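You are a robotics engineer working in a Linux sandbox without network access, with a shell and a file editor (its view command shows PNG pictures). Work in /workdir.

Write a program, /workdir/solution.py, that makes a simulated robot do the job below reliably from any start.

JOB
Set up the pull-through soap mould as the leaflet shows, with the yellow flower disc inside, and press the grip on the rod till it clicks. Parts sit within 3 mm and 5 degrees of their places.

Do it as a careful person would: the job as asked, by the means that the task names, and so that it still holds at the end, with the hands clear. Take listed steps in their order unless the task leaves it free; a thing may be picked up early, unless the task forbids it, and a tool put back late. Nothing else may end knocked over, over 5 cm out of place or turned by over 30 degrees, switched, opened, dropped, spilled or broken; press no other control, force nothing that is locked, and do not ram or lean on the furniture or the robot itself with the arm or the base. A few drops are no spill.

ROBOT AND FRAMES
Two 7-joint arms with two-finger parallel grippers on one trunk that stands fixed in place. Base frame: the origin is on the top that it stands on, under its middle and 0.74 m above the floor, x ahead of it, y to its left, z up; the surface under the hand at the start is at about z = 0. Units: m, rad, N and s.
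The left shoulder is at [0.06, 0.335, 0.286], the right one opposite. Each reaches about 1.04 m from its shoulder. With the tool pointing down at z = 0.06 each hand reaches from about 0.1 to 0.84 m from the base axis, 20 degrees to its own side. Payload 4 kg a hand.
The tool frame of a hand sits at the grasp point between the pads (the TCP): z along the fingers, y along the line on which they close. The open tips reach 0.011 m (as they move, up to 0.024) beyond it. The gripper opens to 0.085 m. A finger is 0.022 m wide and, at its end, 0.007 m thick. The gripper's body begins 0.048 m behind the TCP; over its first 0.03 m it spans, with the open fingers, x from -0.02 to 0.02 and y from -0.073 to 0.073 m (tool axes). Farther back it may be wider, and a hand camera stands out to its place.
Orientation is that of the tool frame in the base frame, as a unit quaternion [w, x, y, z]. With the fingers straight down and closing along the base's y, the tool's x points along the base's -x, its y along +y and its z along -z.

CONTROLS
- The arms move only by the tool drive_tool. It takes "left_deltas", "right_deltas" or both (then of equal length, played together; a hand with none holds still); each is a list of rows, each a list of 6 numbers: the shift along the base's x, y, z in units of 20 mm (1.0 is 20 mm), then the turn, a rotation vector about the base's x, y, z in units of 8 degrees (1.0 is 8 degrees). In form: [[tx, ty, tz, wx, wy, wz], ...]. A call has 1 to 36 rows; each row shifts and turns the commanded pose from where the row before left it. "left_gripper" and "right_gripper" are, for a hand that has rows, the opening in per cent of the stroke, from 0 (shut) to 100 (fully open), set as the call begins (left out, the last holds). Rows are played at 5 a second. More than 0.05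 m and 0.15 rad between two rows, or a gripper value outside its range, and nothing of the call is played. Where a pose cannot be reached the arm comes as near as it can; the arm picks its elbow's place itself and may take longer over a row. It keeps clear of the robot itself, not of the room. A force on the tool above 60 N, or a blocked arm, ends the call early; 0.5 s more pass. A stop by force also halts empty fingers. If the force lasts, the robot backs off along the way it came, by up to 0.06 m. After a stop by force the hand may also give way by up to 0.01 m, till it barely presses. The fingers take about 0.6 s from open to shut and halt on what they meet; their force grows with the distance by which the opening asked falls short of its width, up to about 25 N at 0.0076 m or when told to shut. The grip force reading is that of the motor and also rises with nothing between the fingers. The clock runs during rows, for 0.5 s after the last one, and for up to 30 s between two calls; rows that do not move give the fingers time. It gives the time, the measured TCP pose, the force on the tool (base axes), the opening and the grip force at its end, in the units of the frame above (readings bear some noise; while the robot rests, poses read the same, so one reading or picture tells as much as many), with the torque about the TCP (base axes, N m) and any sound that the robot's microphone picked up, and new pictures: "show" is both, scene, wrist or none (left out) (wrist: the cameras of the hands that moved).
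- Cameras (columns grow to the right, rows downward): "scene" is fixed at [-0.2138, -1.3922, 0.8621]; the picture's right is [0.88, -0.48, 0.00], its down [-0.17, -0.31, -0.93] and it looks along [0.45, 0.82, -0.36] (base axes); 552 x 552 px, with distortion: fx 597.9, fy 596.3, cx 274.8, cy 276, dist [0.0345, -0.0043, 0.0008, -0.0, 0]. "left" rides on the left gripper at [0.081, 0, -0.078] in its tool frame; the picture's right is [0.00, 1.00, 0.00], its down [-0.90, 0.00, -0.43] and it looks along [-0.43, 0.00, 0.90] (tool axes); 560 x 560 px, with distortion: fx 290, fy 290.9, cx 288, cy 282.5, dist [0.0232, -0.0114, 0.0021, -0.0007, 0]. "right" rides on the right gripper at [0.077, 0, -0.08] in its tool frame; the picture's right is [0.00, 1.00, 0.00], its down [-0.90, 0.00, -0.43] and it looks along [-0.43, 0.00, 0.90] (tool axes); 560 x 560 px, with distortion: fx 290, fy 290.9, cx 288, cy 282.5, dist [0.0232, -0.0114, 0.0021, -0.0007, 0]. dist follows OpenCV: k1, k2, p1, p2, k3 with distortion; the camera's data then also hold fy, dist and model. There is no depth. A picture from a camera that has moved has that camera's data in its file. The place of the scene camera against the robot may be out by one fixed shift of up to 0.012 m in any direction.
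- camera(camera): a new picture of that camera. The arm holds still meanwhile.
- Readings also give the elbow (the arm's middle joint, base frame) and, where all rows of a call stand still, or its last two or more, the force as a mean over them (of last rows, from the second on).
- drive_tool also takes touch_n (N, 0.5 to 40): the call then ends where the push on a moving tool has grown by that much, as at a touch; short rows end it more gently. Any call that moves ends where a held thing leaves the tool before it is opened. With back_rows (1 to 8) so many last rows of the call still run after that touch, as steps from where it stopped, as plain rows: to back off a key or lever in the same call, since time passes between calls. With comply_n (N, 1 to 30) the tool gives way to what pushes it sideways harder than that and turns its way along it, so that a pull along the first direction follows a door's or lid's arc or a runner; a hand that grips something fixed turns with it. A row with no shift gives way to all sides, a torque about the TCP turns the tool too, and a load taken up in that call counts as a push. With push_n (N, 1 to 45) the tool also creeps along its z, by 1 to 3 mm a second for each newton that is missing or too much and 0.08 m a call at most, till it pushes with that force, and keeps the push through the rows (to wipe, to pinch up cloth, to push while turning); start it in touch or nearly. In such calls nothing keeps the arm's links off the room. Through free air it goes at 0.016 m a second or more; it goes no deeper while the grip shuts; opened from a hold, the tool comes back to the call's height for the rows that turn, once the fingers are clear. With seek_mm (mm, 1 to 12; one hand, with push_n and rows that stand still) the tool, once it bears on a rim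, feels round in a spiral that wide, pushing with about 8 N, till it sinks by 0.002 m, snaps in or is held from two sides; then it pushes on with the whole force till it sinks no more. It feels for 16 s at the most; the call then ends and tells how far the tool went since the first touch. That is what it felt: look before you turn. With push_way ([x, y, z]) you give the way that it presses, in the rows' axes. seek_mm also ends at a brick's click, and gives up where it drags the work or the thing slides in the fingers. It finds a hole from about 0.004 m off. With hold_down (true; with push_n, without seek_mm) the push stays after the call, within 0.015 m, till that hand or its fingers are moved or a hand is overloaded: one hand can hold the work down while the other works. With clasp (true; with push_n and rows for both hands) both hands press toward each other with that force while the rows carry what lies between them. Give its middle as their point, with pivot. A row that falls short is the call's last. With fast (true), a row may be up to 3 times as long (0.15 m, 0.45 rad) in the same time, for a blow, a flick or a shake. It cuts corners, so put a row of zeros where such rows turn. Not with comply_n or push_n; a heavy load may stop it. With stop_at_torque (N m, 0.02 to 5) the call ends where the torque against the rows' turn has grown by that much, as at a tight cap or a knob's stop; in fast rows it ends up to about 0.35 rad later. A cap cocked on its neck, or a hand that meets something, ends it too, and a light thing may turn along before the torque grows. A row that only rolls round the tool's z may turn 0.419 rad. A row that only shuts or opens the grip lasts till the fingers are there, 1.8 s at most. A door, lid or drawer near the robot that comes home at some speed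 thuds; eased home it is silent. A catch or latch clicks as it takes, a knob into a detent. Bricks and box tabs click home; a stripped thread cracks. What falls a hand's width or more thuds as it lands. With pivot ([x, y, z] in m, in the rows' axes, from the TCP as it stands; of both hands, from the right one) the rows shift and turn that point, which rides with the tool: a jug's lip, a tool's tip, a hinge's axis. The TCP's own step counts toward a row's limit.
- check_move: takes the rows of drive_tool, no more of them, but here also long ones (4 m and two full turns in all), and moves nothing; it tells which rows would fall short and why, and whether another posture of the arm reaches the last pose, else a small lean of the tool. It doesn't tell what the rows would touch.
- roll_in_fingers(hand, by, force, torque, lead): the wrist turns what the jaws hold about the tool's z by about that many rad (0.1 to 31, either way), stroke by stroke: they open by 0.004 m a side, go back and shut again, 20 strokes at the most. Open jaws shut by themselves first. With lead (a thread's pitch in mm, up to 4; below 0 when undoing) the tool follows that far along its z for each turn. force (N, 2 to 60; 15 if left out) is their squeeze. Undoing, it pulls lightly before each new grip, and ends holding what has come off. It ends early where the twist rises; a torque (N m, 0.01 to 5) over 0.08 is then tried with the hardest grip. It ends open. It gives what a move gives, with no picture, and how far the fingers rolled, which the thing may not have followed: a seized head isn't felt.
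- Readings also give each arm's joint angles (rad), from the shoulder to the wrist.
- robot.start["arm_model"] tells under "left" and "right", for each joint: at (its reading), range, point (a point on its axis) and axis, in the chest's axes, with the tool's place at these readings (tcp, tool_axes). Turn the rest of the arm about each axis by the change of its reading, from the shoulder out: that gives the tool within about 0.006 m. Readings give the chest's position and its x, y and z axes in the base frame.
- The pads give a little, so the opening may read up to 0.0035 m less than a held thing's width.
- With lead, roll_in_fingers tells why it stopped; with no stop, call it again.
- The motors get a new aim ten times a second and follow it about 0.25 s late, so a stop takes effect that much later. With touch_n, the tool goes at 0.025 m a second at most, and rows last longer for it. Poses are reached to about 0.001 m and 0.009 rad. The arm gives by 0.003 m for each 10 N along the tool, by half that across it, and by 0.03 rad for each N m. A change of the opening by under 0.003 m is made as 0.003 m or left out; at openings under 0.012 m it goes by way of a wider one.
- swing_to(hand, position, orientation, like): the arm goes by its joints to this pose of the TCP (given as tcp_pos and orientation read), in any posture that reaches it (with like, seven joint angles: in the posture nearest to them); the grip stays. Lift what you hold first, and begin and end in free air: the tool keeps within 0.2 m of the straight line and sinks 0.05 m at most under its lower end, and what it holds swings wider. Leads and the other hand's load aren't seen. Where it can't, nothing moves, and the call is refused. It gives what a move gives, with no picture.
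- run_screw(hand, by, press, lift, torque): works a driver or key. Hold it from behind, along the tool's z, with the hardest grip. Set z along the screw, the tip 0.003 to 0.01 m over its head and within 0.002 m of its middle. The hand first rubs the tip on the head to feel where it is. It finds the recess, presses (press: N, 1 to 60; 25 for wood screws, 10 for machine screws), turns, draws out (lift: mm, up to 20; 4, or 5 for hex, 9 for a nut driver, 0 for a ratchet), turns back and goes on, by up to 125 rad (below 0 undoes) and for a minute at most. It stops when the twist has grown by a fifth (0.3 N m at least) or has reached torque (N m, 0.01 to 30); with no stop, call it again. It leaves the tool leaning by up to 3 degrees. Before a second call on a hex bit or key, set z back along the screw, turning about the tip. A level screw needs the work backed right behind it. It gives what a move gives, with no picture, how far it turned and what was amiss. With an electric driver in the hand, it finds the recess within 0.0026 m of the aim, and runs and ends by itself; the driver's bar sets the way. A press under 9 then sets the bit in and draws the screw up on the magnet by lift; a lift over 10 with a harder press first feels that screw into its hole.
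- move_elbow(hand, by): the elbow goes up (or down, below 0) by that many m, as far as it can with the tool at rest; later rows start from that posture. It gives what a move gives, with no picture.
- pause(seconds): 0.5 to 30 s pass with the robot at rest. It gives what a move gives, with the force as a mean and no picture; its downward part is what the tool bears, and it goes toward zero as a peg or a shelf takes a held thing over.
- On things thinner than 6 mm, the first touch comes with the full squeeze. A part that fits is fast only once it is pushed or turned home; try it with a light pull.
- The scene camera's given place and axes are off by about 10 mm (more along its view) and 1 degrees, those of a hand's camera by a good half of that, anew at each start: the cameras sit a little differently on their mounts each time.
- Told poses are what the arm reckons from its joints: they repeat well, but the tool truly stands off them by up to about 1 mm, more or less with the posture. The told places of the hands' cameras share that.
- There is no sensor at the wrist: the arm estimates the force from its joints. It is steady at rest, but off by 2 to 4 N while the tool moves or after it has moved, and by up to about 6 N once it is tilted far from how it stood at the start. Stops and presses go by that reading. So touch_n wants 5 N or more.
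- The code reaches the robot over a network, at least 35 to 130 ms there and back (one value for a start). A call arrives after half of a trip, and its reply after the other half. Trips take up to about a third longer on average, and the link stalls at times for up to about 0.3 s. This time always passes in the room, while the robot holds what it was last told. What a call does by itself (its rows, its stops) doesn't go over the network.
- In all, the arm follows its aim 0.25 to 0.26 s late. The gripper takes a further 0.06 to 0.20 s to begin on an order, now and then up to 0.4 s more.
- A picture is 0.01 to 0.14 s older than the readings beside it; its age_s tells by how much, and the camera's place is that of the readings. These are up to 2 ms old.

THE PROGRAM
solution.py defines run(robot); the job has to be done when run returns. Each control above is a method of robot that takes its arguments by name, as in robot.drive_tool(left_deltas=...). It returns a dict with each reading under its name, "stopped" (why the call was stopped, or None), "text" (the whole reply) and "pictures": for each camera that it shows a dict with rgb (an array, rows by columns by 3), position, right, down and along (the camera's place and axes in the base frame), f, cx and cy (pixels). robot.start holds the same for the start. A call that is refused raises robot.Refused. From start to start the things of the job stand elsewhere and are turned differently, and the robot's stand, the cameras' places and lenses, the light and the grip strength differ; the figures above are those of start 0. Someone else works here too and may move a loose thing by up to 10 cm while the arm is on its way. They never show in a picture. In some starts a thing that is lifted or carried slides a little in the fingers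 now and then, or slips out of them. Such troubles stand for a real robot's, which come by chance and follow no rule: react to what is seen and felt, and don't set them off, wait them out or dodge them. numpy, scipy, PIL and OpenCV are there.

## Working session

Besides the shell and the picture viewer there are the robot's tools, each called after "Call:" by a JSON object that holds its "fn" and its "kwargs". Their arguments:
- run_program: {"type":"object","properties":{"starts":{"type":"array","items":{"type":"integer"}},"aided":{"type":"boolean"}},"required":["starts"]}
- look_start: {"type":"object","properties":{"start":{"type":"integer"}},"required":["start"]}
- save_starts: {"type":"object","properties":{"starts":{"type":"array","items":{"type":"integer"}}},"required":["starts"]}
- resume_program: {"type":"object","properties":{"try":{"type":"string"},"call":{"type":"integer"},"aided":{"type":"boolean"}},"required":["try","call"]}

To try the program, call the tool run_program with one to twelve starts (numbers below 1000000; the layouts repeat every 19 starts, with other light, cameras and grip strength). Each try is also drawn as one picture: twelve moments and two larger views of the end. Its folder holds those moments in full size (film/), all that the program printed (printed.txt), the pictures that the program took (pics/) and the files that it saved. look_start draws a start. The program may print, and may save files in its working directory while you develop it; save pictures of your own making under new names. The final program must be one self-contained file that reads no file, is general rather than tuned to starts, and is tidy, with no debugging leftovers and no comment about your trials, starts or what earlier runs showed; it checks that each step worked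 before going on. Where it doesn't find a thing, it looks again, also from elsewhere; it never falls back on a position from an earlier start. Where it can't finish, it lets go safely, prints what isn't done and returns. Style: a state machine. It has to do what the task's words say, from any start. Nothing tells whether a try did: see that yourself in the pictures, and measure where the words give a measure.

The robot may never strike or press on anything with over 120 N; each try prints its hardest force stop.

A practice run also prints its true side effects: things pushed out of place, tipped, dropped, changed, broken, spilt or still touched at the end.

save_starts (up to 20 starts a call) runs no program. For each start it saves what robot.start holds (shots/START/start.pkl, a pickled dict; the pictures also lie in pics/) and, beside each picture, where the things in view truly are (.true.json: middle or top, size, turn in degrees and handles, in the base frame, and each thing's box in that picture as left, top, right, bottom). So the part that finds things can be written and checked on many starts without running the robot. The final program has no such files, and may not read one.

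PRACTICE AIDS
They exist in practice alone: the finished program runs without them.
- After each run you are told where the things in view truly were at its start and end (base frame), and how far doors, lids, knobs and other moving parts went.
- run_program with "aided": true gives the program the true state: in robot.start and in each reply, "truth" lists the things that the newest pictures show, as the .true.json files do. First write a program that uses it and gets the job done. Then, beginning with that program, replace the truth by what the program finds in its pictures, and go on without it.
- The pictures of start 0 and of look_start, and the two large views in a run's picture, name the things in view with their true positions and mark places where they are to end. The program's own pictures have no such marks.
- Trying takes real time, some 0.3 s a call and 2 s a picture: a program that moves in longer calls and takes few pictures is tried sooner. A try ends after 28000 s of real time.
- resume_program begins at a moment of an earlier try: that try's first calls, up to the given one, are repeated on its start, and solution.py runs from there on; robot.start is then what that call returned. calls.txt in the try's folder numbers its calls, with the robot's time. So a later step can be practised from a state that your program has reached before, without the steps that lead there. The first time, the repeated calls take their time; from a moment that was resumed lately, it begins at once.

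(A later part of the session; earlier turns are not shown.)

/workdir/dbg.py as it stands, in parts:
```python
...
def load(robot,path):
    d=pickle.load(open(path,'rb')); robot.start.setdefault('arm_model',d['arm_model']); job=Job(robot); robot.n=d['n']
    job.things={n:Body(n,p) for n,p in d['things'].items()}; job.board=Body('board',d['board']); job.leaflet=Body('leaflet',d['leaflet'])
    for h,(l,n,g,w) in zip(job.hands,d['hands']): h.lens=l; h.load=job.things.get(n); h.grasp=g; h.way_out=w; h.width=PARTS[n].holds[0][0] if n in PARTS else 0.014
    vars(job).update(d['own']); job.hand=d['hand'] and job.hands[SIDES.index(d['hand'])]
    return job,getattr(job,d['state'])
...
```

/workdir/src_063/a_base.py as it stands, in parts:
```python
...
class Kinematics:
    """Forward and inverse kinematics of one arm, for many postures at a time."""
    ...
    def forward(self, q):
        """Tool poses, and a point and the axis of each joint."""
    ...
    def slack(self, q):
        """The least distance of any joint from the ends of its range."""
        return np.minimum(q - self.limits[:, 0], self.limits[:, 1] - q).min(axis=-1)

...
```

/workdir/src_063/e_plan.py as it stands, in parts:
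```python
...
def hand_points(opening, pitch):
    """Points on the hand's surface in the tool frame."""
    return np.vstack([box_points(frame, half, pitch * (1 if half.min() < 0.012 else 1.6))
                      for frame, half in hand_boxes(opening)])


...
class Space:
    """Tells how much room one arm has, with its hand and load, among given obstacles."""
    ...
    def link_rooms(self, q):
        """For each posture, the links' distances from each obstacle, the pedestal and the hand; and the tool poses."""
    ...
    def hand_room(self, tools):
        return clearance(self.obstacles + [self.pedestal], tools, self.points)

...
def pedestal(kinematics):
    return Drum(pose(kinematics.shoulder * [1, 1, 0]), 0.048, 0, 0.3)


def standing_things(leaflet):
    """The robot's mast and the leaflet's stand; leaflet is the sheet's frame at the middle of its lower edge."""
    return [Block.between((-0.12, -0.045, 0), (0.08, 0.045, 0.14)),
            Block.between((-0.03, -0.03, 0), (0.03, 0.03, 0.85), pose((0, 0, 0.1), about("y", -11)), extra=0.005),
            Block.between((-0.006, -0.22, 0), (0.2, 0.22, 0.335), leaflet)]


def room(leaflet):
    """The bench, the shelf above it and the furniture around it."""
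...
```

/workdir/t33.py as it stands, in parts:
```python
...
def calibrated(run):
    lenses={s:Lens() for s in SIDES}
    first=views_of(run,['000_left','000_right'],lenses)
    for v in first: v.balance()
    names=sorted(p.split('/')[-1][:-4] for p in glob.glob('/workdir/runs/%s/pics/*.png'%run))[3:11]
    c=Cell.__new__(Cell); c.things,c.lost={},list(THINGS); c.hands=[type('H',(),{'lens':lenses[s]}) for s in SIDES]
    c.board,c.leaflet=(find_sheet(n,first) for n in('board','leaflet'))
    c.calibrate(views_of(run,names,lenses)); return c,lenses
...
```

View /tmp/v.png

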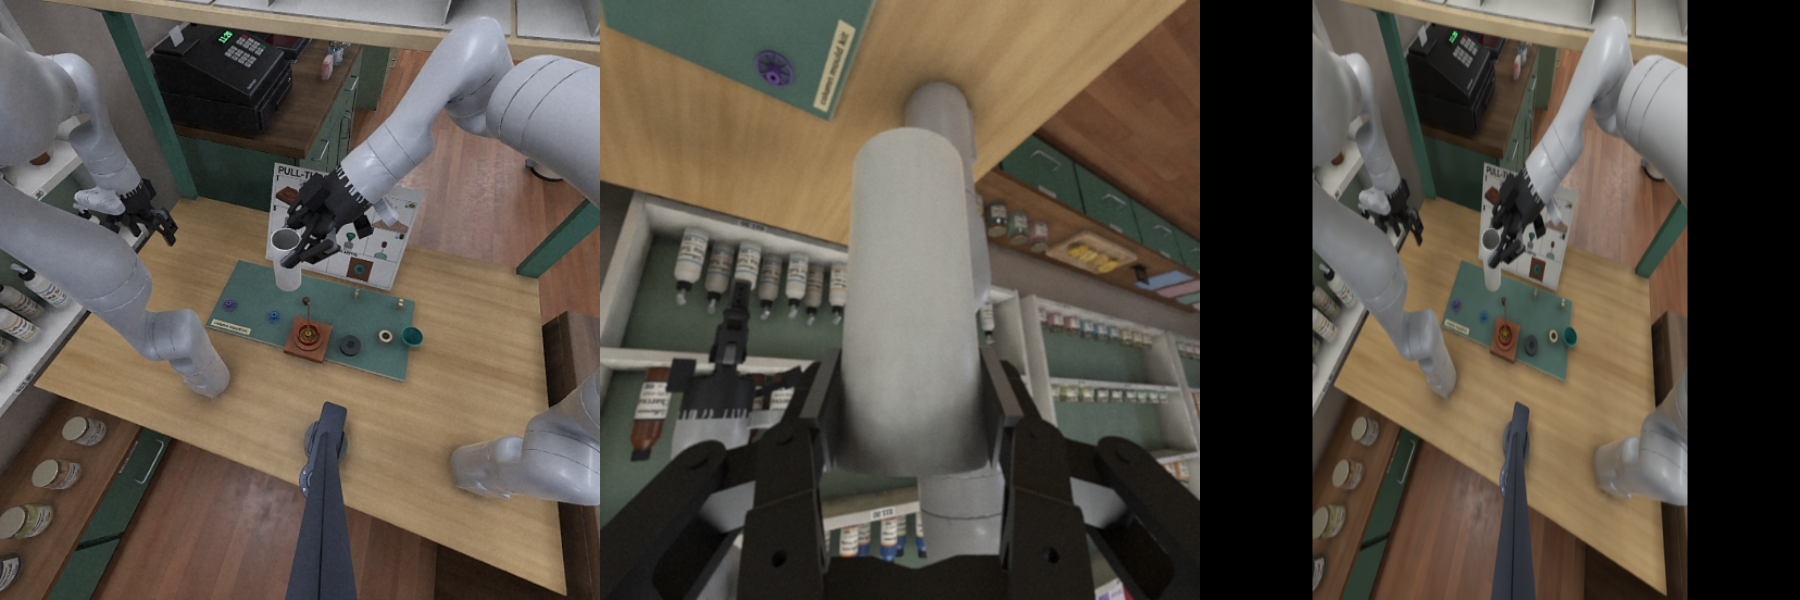

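```bash
cd /workdir && export OMP_NUM_THREADS=1 OPENBLAS_NUM_THREADS=1 && cat > t49.py <<'E'
from t33 import *
a,b=(pickle.load(open('runs/%s_start184/start.pkl'%r,'rb')) for r in('065','064'))
print({k:b[k] for k in b if k in('stopped','heard')})
st=pickle.load(open('shots/174/start.pkl','rb'))
k=Kinematics(st,'right'); q0,q1=(np.array(x['right_joint angles']) for x in(a,b))
print('limits',k.limits.T); print('dq',q1-q0)
c,lenses=calibrated('063_start184'); print('leaflet',c.leaflet.place)
obs=room(c.leaflet.pose)+standing_things(c.leaflet.pose)+[pedestal(Kinematics(st,'left'))]
sp=Space(k,obs,hand_points(0.05,0.02))
for s in np.linspace(0,1.3,14):
    q=(q0+s*(q1-q0))[None]; t,p,_=k.forward(q); r=sp.link_rooms(q)[0][0]
    print('%.1f'%s,'tcp',t[0,:3,3].round(3),'wrist',p[0,5].round(3),'least link room %.3f (#%d)'%(r.min(),r.argmin()),'hand %.3f'%sp.hand_room(t)[0],'slack %.2f'%k.slack(q)[0])
E
python3 t49.py; grep -n -B12 "was blocked" runs/009_start20/printed.txt | cut -c1-170 | tail -30
```

```text
{'stopped': None}
limits [[-3.0543 -2.1991 -3.0543  0.0349 -3.0543 -2.042  -3.0543]
 [ 3.0543  2.1991  3.0543  2.5307  3.0543  2.042   3.0543]]
dq [ 0.081 -0.282  0.4    0.104 -0.846  0.563 -1.917]
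leaflet [0.4837 0.1368 0.    ]
0.0 tcp [0.371 0.194 0.241] wrist [0.295 0.116 0.531] least link room 0.094 (#1) hand 0.050 slack 1.10
0.1 tcp [0.358 0.182 0.25 ] wrist [0.3   0.104 0.544] least link room 0.085 (#1) hand 0.050 slack 1.09
0.2 tcp [0.344 0.173 0.26 ] wrist [0.305 0.09  0.556] least link room 0.077 (#1) hand 0.050 slack 1.07
0.3 tcp [0.329 0.166 0.273] wrist [0.309 0.076 0.568] least link room 0.071 (#1) hand 0.050 slack 1.03
0.4 tcp [0.313 0.161 0.287] wrist [0.314 0.062 0.58 ] least link room 0.065 (#1) hand 0.050 slack 0.97
0.5 tcp [0.297 0.157 0.303] wrist [0.318 0.047 0.592] least link room 0.060 (#1) hand 0.050 slack 0.92
0.6 tcp [0.281 0.155 0.322] wrist [0.322 0.031 0.603] least link room 0.056 (#1) hand 0.050 slack 0.86
0.7 tcp [0.265 0.154 0.343] wrist [0.326 0.015 0.613] least link room 0.053 (#1) hand 0.050 slack 0.80
0.8 tcp [0.25  0.153 0.367] wrist [ 0.33  -0.001  0.623] least link room 0.051 (#1) hand 0.050 slack 0.75
0.9 tcp [0.236 0.152 0.394] wrist [ 0.334 -0.019  0.633] least link room 0.049 (#1) hand 0.050 slack 0.69
1.0 tcp [0.223 0.151 0.423] wrist [ 0.337 -0.036  0.642] least link room 0.047 (#1) hand 0.050 slack 0.63
1.1 tcp [0.212 0.148 0.455] wrist [ 0.341 -0.055  0.65 ] least link room 0.045 (#1) hand 0.050 slack 0.58
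1.2 tcp [0.202 0.143 0.488] wrist [ 0.344 -0.073  0.657] least link room 0.043 (#1) hand 0.050 slack 0.52
1.3 tcp [0.193 0.136 0.523] wrist [ 0.347 -0.092  0.664] least link room 0.041 (#1) hand 0.050 slack 0.47
8-    ~~~~~~^^^^^^^^^^^^
9-  File "/workdir/core.py", line 871, in park
10-    self.go(hand, [pose(place + UP * up, leaning(azimuth, 0)) for azimuth in range(0, 360, 30) for up in (0, 0.04)])
11-    ~~~~~~~^^^^^^^^^^^^^^^^^^^^^^^^^^^^^^^^^^^^^^^^^^^^^^^^^^^^^^^^^^^^^^^^^^^^^^^^^^^^^^^^^^^^^^^^^^^^^^^^^^^^^^^^^
12-  File "/workdir/core.py", line 865, in go
13-    return self.travel(hand, space.options(poses[:, None], hand.posture, penalty))
14-           ~~~~~~~~~~~^^^^^^^^^^^^^^^^^^^^^^^^^^^^^^^^^^^^^^^^^^^^^^^^^^^^^^^^^^^^
15-  File "/workdir/core.py", line 856, in travel
16-    hand.swing_along(path)
17-    ~~~~~~~~~~~~~~~~^^^^^^
18-  File "/workdir/core.py", line 801, in swing_along
19-    raise Trouble(f"the {self.side} arm was stopped: {stopped}")
20:core.Trouble: the right arm was stopped: stopped (right hand): the arm was blocked; the commanded pose is now the measured one
```

```bash
cd /workdir && cmp solution.py final_063.py && echo same
```

```text
same
```

Call:
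{"fn": "run_program", "kwargs": {"starts": [186,187,188,189,190,192,193,212,213,229]}}

```text
start 186: the program ran to its end; ended at 820 s after 428 calls; force stops 0; side effects: none; picture: runs/066_start186/film.png
truly, at the start (base frame, m): column mould foot middle [0.212, 0.136, 0.028], turned -91.0 degrees; mould end cap middle [0.352, 0.267, 0.023], turned -71.0 degrees; pull rod middle [0.364, -0.044, 0.032], turned -1.0 degrees; flower pattern disc middle [0.139, 0.318, 0.016], turned -93.0 degrees; mould pipe middle [0.453, 0.474, 0.025], turned -41.0 degrees; guide collar middle [0.202, -0.02, 0.018], turned 169.0 degrees; pouring spout middle [0.243, -0.12, 0.033], turned 1.0 degrees; rod grip middle [0.315, 0.118, 0.022], turned 95.0 degrees; leaflet middle [0.535, 0.118, 0.133], turned -90.0 degrees; column mould kit board middle [0.272, 0.135, 0.018], turned -91.0 degrees; wheel pattern disc middle [0.231, 0.383, 0.018], turned -91.0 degrees; star pattern disc middle [0.229, 0.239, 0.018], turned -91.0 degrees
truly, at the end (base frame, m): column mould foot middle [0.213, 0.136, 0.028], turned -91.0 degrees; mould end cap middle [0.213, 0.137, 0.049], turned -87.0 degrees; pull rod middle [0.212, 0.137, 0.132], turned 165.0 degrees; mould pipe middle [0.213, 0.137, 0.103], turned -162.0 degrees; guide collar middle [0.213, 0.137, 0.159], turned 108.0 degrees; pouring spout middle [0.213, 0.138, 0.177], turned 150.0 degrees; rod grip middle [0.212, 0.137, 0.226], turned -41.0 degrees; wheel pattern disc middle [0.231, 0.383, 0.018], turned -91.0 degrees; star pattern disc middle [0.229, 0.239, 0.018], turned -91.0 degrees
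The mould is set up.

start 187: the program ran to its end; ended at 888 s after 379 calls; force stops 0; side effects: none; picture: runs/066_start187/film.png
truly, at the start (base frame, m): column mould foot middle [0.301, 0.151, 0.028], turned -20.0 degrees; mould end cap middle [0.403, 0.298, 0.023], turned 96.0 degrees; pull rod middle [0.387, -0.019, 0.032], turned -4.0 degrees; flower pattern disc middle [0.191, 0.297, 0.018], turned 104.0 degrees; mould pipe middle [0.348, 0.418, 0.069], turned -19.0 degrees; guide collar middle [0.256, 0.043, 0.018], turned -94.0 degrees; pouring spout middle [0.197, -0.067, 0.033], turned -152.0 degrees; rod grip middle [0.413, 0.185, 0.022], turned -48.0 degrees; star pattern disc middle [0.266, 0.271, 0.018], turned -94.0 degrees; leaflet middle [0.573, 0.159, 0.133], turned -89.0 degrees; wheel pattern disc middle [0.276, 0.414, 0.018], turned -94.0 degrees; column mould kit board middle [0.305, 0.165, 0.018], turned -94.0 degrees; leaflet middle [0.556, 0.185, 0.773], turned 90.0 degrees
truly, at the end (base frame, m): column mould foot middle [0.301, 0.151, 0.028], turned -20.0 degrees; mould end cap middle [0.301, 0.151, 0.049], turned 61.0 degrees; pull rod middle [0.301, 0.151, 0.132], turned 115.0 degrees; mould pipe middle [0.301, 0.151, 0.103], turned -24.0 degrees; guide collar middle [0.301, 0.151, 0.159], turned 171.0 degrees; pouring spout middle [0.301, 0.15, 0.177], turned 127.0 degrees; rod grip middle [0.301, 0.151, 0.226], turned -67.0 degrees; wheel pattern disc middle [0.276, 0.414, 0.018], turned -94.0 degrees; star pattern disc middle [0.266, 0.271, 0.018], turned -94.0 degrees; column mould kit board middle [0.304, 0.165, 0.018], turned -94.0 degrees
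fetch (disc): the disc is not where it was
The mould is set up.

start 188: the program ran to its end; ended at 709 s after 341 calls; force stops 0; side effects: none; picture: runs/066_start188/film.png
truly, at the start (base frame, m): column mould foot middle [0.274, 0.083, 0.028], turned -89.0 degrees; mould end cap middle [0.418, 0.169, 0.023], turned -172.0 degrees; pull rod middle [0.43, -0.093, 0.032], turned 1.0 degrees; flower pattern disc middle [0.197, 0.288, 0.016], turned 65.0 degrees; mould pipe middle [0.413, 0.331, 0.069], turned 151.0 degrees; guide collar middle [0.222, -0.105, 0.018], turned 83.0 degrees; pouring spout middle [0.374, -0.237, 0.018], turned 14.0 degrees; rod grip middle [0.439, 0.071, 0.022], turned 159.0 degrees; star pattern disc middle [0.288, 0.186, 0.018], turned -89.0 degrees; leaflet middle [0.58, 0.085, 0.133], turned -90.0 degrees; wheel pattern disc middle [0.286, 0.33, 0.018], turned -89.0 degrees; column mould kit board middle [0.334, 0.084, 0.018], turned -89.0 degrees
truly, at the end (base frame, m): column mould foot middle [0.275, 0.083, 0.028], turned -90.0 degrees; mould end cap middle [0.275, 0.083, 0.049], turned 110.0 degrees; pull rod middle [0.276, 0.083, 0.132], turned 151.0 degrees; mould pipe middle [0.275, 0.083, 0.103], turned 167.0 degrees; guide collar middle [0.275, 0.083, 0.16], turned 174.0 degrees; pouring spout middle [0.276, 0.083, 0.178], turned 136.0 degrees; rod grip middle [0.276, 0.083, 0.226], turned 159.0 degrees; wheel pattern disc middle [0.286, 0.33, 0.018], turned -89.0 degrees; star pattern disc middle [0.288, 0.186, 0.018], turned -89.0 degrees
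The mould is set up.

start 189: the program ran to its end; ended at 793 s after 374 calls; force stops 0; side effects: none; picture: runs/066_start189/film.png
truly, at the start (base frame, m): column mould foot middle [0.208, 0.189, 0.026], turned -89.0 degrees; mould end cap middle [0.411, 0.256, 0.023], turned -140.0 degrees; pull rod middle [0.424, 0.007, 0.032], turned 0.0 degrees; flower pattern disc middle [0.276, 0.071, 0.018], turned -16.0 degrees; mould pipe middle [0.366, 0.471, 0.069], turned 38.0 degrees; guide collar middle [0.276, -0.101, 0.018], turned -131.0 degrees; pouring spout middle [0.37, -0.042, 0.033], turned -81.0 degrees; rod grip middle [0.364, 0.148, 0.022], turned 171.0 degrees; wheel pattern disc middle [0.285, 0.432, 0.018], turned -90.0 degrees; leaflet middle [0.578, 0.174, 0.133], turned -89.0 degrees; column mould kit board middle [0.33, 0.185, 0.018], turned -90.0 degrees; star pattern disc middle [0.285, 0.288, 0.018], turned -90.0 degrees
truly, at the end (base frame, m): column mould foot middle [0.237, 0.189, 0.028], turned -88.0 degrees; mould end cap middle [0.237, 0.19, 0.049], turned -123.0 degrees; pull rod middle [0.237, 0.191, 0.132], turned 168.0 degrees; mould pipe middle [0.237, 0.19, 0.103], turned 70.0 degrees; guide collar middle [0.237, 0.191, 0.159], turned 81.0 degrees; pouring spout middle [0.237, 0.191, 0.177], turned 26.0 degrees; rod grip middle [0.237, 0.191, 0.226], turned -97.0 degrees; wheel pattern disc middle [0.285, 0.432, 0.018], turned -90.0 degrees; star pattern disc middle [0.285, 0.288, 0.018], turned -90.0 degrees
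The mould is set up.

start 190: the program ran to its end; ended at 766 s after 358 calls; force stops 0; side effects: none; picture: runs/066_start190/film.png
truly, at the start (base frame, m): column mould foot middle [0.231, 0.078, 0.028], turned -116.0 degrees; mould end cap middle [0.393, 0.075, 0.023], turned -171.0 degrees; pull rod middle [0.424, -0.093, 0.032], turned 0.0 degrees; flower pattern disc middle [0.428, 0.385, 0.015], turned -42.0 degrees; mould pipe middle [0.202, 0.25, 0.069], turned 103.0 degrees; guide collar middle [0.23, -0.053, 0.018], turned 87.0 degrees; pouring spout middle [0.334, -0.06, 0.033], turned -29.0 degrees; rod grip middle [0.44, 0.14, 0.022], turned 12.0 degrees; wheel pattern disc middle [0.285, 0.332, 0.018], turned -90.0 degrees; star pattern disc middle [0.285, 0.188, 0.018], turned -90.0 degrees; leaflet middle [0.577, 0.046, 0.133], turned -89.0 degrees; column mould kit board middle [0.33, 0.085, 0.018], turned -90.0 degrees; leaflet middle [0.556, 0.085, 0.773], turned 90.0 degrees
truly, at the end (base frame, m): column mould foot middle [0.231, 0.078, 0.028], turned -116.0 degrees; mould end cap middle [0.231, 0.079, 0.049], turned 118.0 degrees; pull rod middle [0.232, 0.079, 0.132], turned 171.0 degrees; mould pipe middle [0.231, 0.079, 0.103], turned 92.0 degrees; guide collar middle [0.231, 0.078, 0.159], turned -59.0 degrees; pouring spout middle [0.231, 0.078, 0.177], turned -40.0 degrees; rod grip middle [0.232, 0.079, 0.226], turned -104.0 degrees; wheel pattern disc middle [0.285, 0.332, 0.018], turned -90.0 degrees; star pattern disc middle [0.285, 0.188, 0.018], turned -90.0 degrees
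The mould is set up.

start 192: the program ran to its end; ended at 679 s after 333 calls; force stops 0; side effects: none; picture: runs/066_start192/film.png
truly, at the start (base frame, m): column mould foot middle [0.263, 0.176, 0.028], turned -91.0 degrees; mould end cap middle [0.416, 0.171, 0.023], turned 13.0 degrees; pull rod middle [0.415, -0.004, 0.032], turned -1.0 degrees; flower pattern disc middle [0.219, 0.302, 0.018], turned -177.0 degrees; mould pipe middle [0.382, 0.462, 0.069], turned 72.0 degrees; guide collar middle [0.207, -0.05, 0.018], turned 54.0 degrees; pouring spout middle [0.202, 0.072, 0.033], turned 77.0 degrees; rod grip middle [0.43, 0.264, 0.022], turned -163.0 degrees; wheel pattern disc middle [0.28, 0.423, 0.018], turned -91.0 degrees; leaflet middle [0.584, 0.162, 0.133], turned -90.0 degrees; column mould kit board middle [0.323, 0.175, 0.018], turned -91.0 degrees; star pattern disc middle [0.279, 0.279, 0.018], turned -91.0 degrees
truly, at the end (base frame, m): column mould foot middle [0.263, 0.176, 0.028], turned -91.0 degrees; mould end cap middle [0.263, 0.177, 0.049], turned 27.0 degrees; pull rod middle [0.263, 0.176, 0.132], turned 134.0 degrees; mould pipe middle [0.263, 0.177, 0.103], turned 87.0 degrees; guide collar middle [0.264, 0.177, 0.159], turned -64.0 degrees; pouring spout middle [0.264, 0.177, 0.177], turned 61.0 degrees; rod grip middle [0.263, 0.176, 0.226], turned 107.0 degrees; wheel pattern disc middle [0.28, 0.423, 0.018], turned -91.0 degrees; star pattern disc middle [0.279, 0.279, 0.018], turned -91.0 degrees
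The mould is set up.

start 193: the program ran to its end; ended at 768 s after 351 calls; force stops 0; side effects: none; picture: runs/066_start193/film.png
truly, at the start (base frame, m): column mould foot middle [0.269, 0.063, 0.028], turned -91.0 degrees; mould end cap middle [0.357, 0.163, 0.023], turned 174.0 degrees; pull rod middle [0.42, -0.117, 0.032], turned -1.0 degrees; flower pattern disc middle [0.306, -0.053, 0.018], turned 37.0 degrees; mould pipe middle [0.505, 0.412, 0.025], turned -38.0 degrees; guide collar middle [0.353, -0.179, 0.018], turned 44.0 degrees; pouring spout middle [0.203, -0.122, 0.033], turned -174.0 degrees; rod grip middle [0.414, 0.049, 0.022], turned 174.0 degrees; wheel pattern disc middle [0.288, 0.31, 0.018], turned -91.0 degrees; star pattern disc middle [0.285, 0.166, 0.018], turned -91.0 degrees; leaflet middle [0.58, 0.085, 0.133], turned -90.0 degrees; column mould kit board middle [0.329, 0.063, 0.018], turned -91.0 degrees; leaflet middle [0.556, 0.085, 0.773], turned 90.0 degrees
truly, at the end (base frame, m): column mould foot middle [0.269, 0.064, 0.028], turned -91.0 degrees; mould end cap middle [0.269, 0.064, 0.049], turned -155.0 degrees; pull rod middle [0.269, 0.064, 0.132], turned 134.0 degrees; mould pipe middle [0.269, 0.064, 0.103], turned -124.0 degrees; guide collar middle [0.269, 0.065, 0.159], turned 28.0 degrees; pouring spout middle [0.269, 0.064, 0.177], turned -114.0 degrees; rod grip middle [0.269, 0.064, 0.226], turned -126.0 degrees; wheel pattern disc middle [0.288, 0.31, 0.018], turned -91.0 degrees; star pattern disc middle [0.285, 0.166, 0.018], turned -91.0 degrees
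The mould is set up.

start 212: the program ran to its end; ended at 824 s after 377 calls; force stops 0; side effects: none; picture: runs/066_start212/film.png
truly, at the start (base frame, m): column mould foot middle [0.269, 0.063, 0.028], turned -91.0 degrees; mould end cap middle [0.357, 0.163, 0.023], turned 174.0 degrees; pull rod middle [0.42, -0.117, 0.032], turned -1.0 degrees; flower pattern disc middle [0.306, -0.053, 0.018], turned 37.0 degrees; mould pipe middle [0.505, 0.412, 0.025], turned -38.0 degrees; guide collar middle [0.353, -0.179, 0.018], turned 44.0 degrees; pouring spout middle [0.203, -0.122, 0.033], turned -174.0 degrees; rod grip middle [0.414, 0.049, 0.022], turned 174.0 degrees; leaflet middle [0.58, 0.085, 0.133], turned -90.0 degrees; star pattern disc middle [0.285, 0.166, 0.018], turned -91.0 degrees; wheel pattern disc middle [0.288, 0.31, 0.018], turned -91.0 degrees; column mould kit board middle [0.329, 0.063, 0.018], turned -91.0 degrees
truly, at the end (base frame, m): column mould foot middle [0.269, 0.062, 0.028], turned -91.0 degrees; mould end cap middle [0.269, 0.063, 0.049], turned 96.0 degrees; pull rod middle [0.27, 0.063, 0.132], turned 149.0 degrees; mould pipe middle [0.27, 0.063, 0.103], turned -139.0 degrees; guide collar middle [0.27, 0.063, 0.159], turned 27.0 degrees; pouring spout middle [0.27, 0.063, 0.177], turned 112.0 degrees; rod grip middle [0.27, 0.063, 0.226], turned 128.0 degrees; wheel pattern disc middle [0.288, 0.31, 0.018], turned -91.0 degrees
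seat (rod): the rod caught on the cap
The mould is set up.

start 213: the program ran to its end; ended at 846 s after 392 calls; force stops 0; side effects: none; picture: runs/066_start213/film.png
truly, at the start (base frame, m): column mould foot middle [0.22, 0.085, 0.028], turned -90.0 degrees; mould end cap middle [0.347, 0.055, 0.023], turned -169.0 degrees; pull rod middle [0.374, -0.093, 0.032], turned 0.0 degrees; flower pattern disc middle [0.203, 0.262, 0.018], turned -112.0 degrees; mould pipe middle [0.37, 0.347, 0.069], turned -99.0 degrees; guide collar middle [0.292, -0.095, 0.018], turned 144.0 degrees; pouring spout middle [0.112, -0.038, 0.018], turned -63.0 degrees; rod grip middle [0.349, 0.132, 0.022], turned 49.0 degrees; leaflet middle [0.524, 0.081, 0.133], turned -89.0 degrees; column mould kit board middle [0.28, 0.085, 0.018], turned -90.0 degrees; star pattern disc middle [0.235, 0.188, 0.018], turned -90.0 degrees; wheel pattern disc middle [0.235, 0.332, 0.018], turned -90.0 degrees
truly, at the end (base frame, m): column mould foot middle [0.22, 0.085, 0.028], turned -90.0 degrees; mould end cap middle [0.22, 0.085, 0.049], turned -168.0 degrees; pull rod middle [0.22, 0.086, 0.132], turned 166.0 degrees; mould pipe middle [0.221, 0.085, 0.103], turned -86.0 degrees; guide collar middle [0.221, 0.085, 0.16], turned 83.0 degrees; pouring spout middle [0.221, 0.085, 0.178], turned 14.0 degrees; rod grip middle [0.22, 0.086, 0.226], turned 78.0 degrees; wheel pattern disc middle [0.235, 0.332, 0.018], turned -90.0 degrees; star pattern disc middle [0.235, 0.188, 0.018], turned -90.0 degrees
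The mould is set up.

start 229: the program ran to its end; ended at 927 s after 426 calls; force stops 0; side effects: none; picture: runs/066_start229/film.png
truly, at the start (base frame, m): column mould foot middle [0.17, -0.073, 0.027], turned 91.0 degrees; mould end cap middle [0.357, 0.212, 0.023], turned 165.0 degrees; pull rod middle [0.38, -0.039, 0.032], turned 1.0 degrees; flower pattern disc middle [0.282, 0.321, 0.018], turned 2.0 degrees; mould pipe middle [0.382, 0.419, 0.069], turned 94.0 degrees; guide collar middle [0.21, 0.027, 0.018], turned -94.0 degrees; pouring spout middle [0.302, -0.175, 0.019], turned 50.0 degrees; rod grip middle [0.361, 0.118, 0.022], turned -176.0 degrees; leaflet middle [0.53, 0.135, 0.133], turned -90.0 degrees; column mould kit board middle [0.282, 0.137, 0.018], turned -89.0 degrees; star pattern disc middle [0.235, 0.239, 0.018], turned -89.0 degrees; wheel pattern disc middle [0.232, 0.383, 0.018], turned -89.0 degrees
truly, at the end (base frame, m): column mould foot middle [0.193, -0.002, 0.028], turned 91.0 degrees; mould end cap middle [0.193, -0.002, 0.049], turned 87.0 degrees; pull rod middle [0.194, -0.002, 0.132], turned 151.0 degrees; mould pipe middle [0.193, -0.002, 0.103], turned 34.0 degrees; guide collar middle [0.193, -0.002, 0.159], turned 172.0 degrees; pouring spout middle [0.193, -0.003, 0.177], turned -15.0 degrees; rod grip middle [0.194, -0.002, 0.226], turned -116.0 degrees; wheel pattern disc middle [0.232, 0.383, 0.018], turned -89.0 degrees; star pattern disc middle [0.235, 0.239, 0.018], turned -89.0 degrees
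The mould is set up.
```

```bash
cd /workdir && export OMP_NUM_THREADS=1 && cmp solution.py final_063.py && cmp solution.py runs/066_start229/solution.py && cmp solution.py runs/063_start176/solution.py && echo "solution.py is the tried file"; grep -nE "^(import|from) " solution.py; grep -nE "open\(|pickle|imwrite|imread|truth|sleep|TODO|debug" solution.py; grep -n "print(" solution.py; sed -n 1,32p solution.py
cat > t50.py <<'E'
import cv2,numpy as np,glob,json
tiles=[]
def crop(png,point,half):
    p=json.load(open(png[:-4]+'.json')); ax=np.stack([p[k] for k in('right','down','along')]); l=ax@(point-np.array(p['position']))
    if l[2]<0.05: return None
    u,v=p['f']*l[0]/l[2]+p['cx'],p['fy']*l[1]/l[2]+p['cy']; r=p['f']*half/l[2]
    if not(40<u<520 and 40<v<520): return None
    up=ax@np.array([0,0,1.0]); d=up[:2]-l[:2]/l[2]*up[2]; a=np.degrees(np.arctan2(d[0],-d[1]))
    m=cv2.getRotationMatrix2D((u,v),a,75/r); m[:,2]+=[75-u,75-v]
    return cv2.warpAffine(cv2.imread(png),m,(150,150),flags=cv2.INTER_AREA)
feet={176:(.27,.085),177:(.269,.071),178:(.27,.135),179:(.234,.061),180:(.233,.085),181:(.32,.07),182:(.312,.065),183:(.189,.082),184:(.241,.117),185:(.323,.167),186:(.213,.136),187:(.301,.151),188:(.275,.083),189:(.237,.189),190:(.231,.078),192:(.263,.176),193:(.269,.064),212:(.269,.062),213:(.22,.085),229:(.193,-.002)}
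for s,xy in feet.items():
    d=glob.glob('runs/06[36]_start%d'%s)[0]; pics=[p for p in sorted(glob.glob(d+'/pics/*.png')) if 'scene' not in p]
    end=crop(pics[-1],np.r_[xy,0.125],0.13); best,score=None,-1
    for p in pics[10:]:
        c=crop(p,np.r_[xy,0.048],0.04)
        if c is None: continue
        h=cv2.cvtColor(c[45:105,45:105],cv2.COLOR_BGR2HSV); y=((h[...,0]>19)&(h[...,0]<36)&(h[...,1]>150)).sum()
        if y>score: best,score=c,y
    t=np.vstack([best,end]); cv2.putText(t,str(s),(3,16),0,0.55,(255,255,255),2); tiles.append(t)
cv2.imwrite('/tmp/v.png',np.vstack([np.hstack(tiles[:10]),np.hstack(tiles[10:])]))
E
python3 t50.py
```

```text
solution.py is the tried file
7:import collections
8:import contextlib
9:import copy
10:import itertools
12:import cv2
13:import numpy as np
14:from scipy.optimize import minimize
15:from scipy.spatial.transform import Rotation
1901:                print(f"{state.__name__} ({self.name}): {trouble}")
2149:        print("Not done: the grip has not clicked." if self.unlatched else "The mould is set up.")
2161:        print("Not done: the " + ", ".join(name for name in PARTS if name not in done) + ".")
"""Sets up the pull-through soap mould: cap, rod, flower disc, pipe, collar, spout and grip go into the foot.

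The things are found by their colours and fitted to their edges in the hand cameras' pictures. One hand
carries each part while the other looks on from two sides. The state machine is the class Job, at the end.
"""

import collections
import contextlib
import copy
import itertools

import cv2
import numpy as np
from scipy.optimize import minimize
from scipy.spatial.transform import Rotation

MM = 0.001
UP = np.array([0.0, 0.0, 1.0])
SIDES = ("left", "right")
RANDOM = np.random.default_rng(0)


# ----------------------------------------------------------------------------
# Poses (4 x 4 matrices in the base frame)
# ----------------------------------------------------------------------------

def unit(v):
    return v / np.maximum(np.linalg.norm(v, axis=-1, keepdims=True), 1e-12)


def norm(v):
    return float(np.linalg.norm(v))
```

View /tmp/v.png

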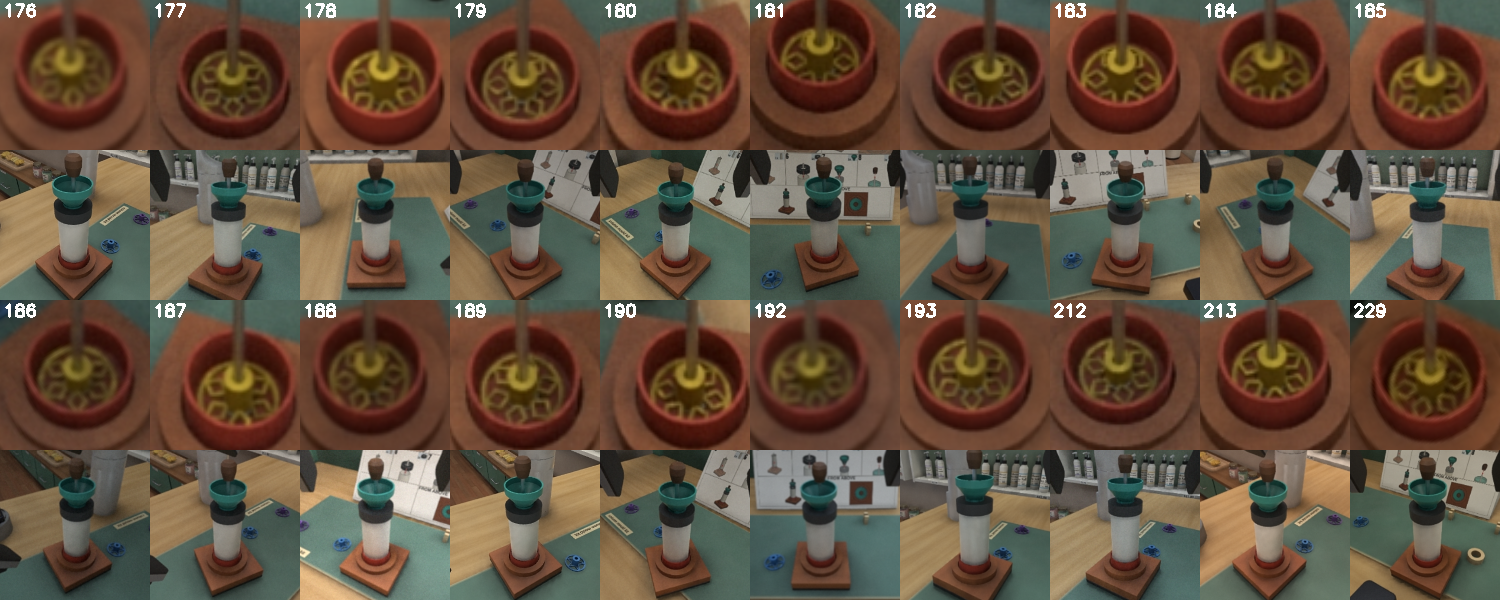

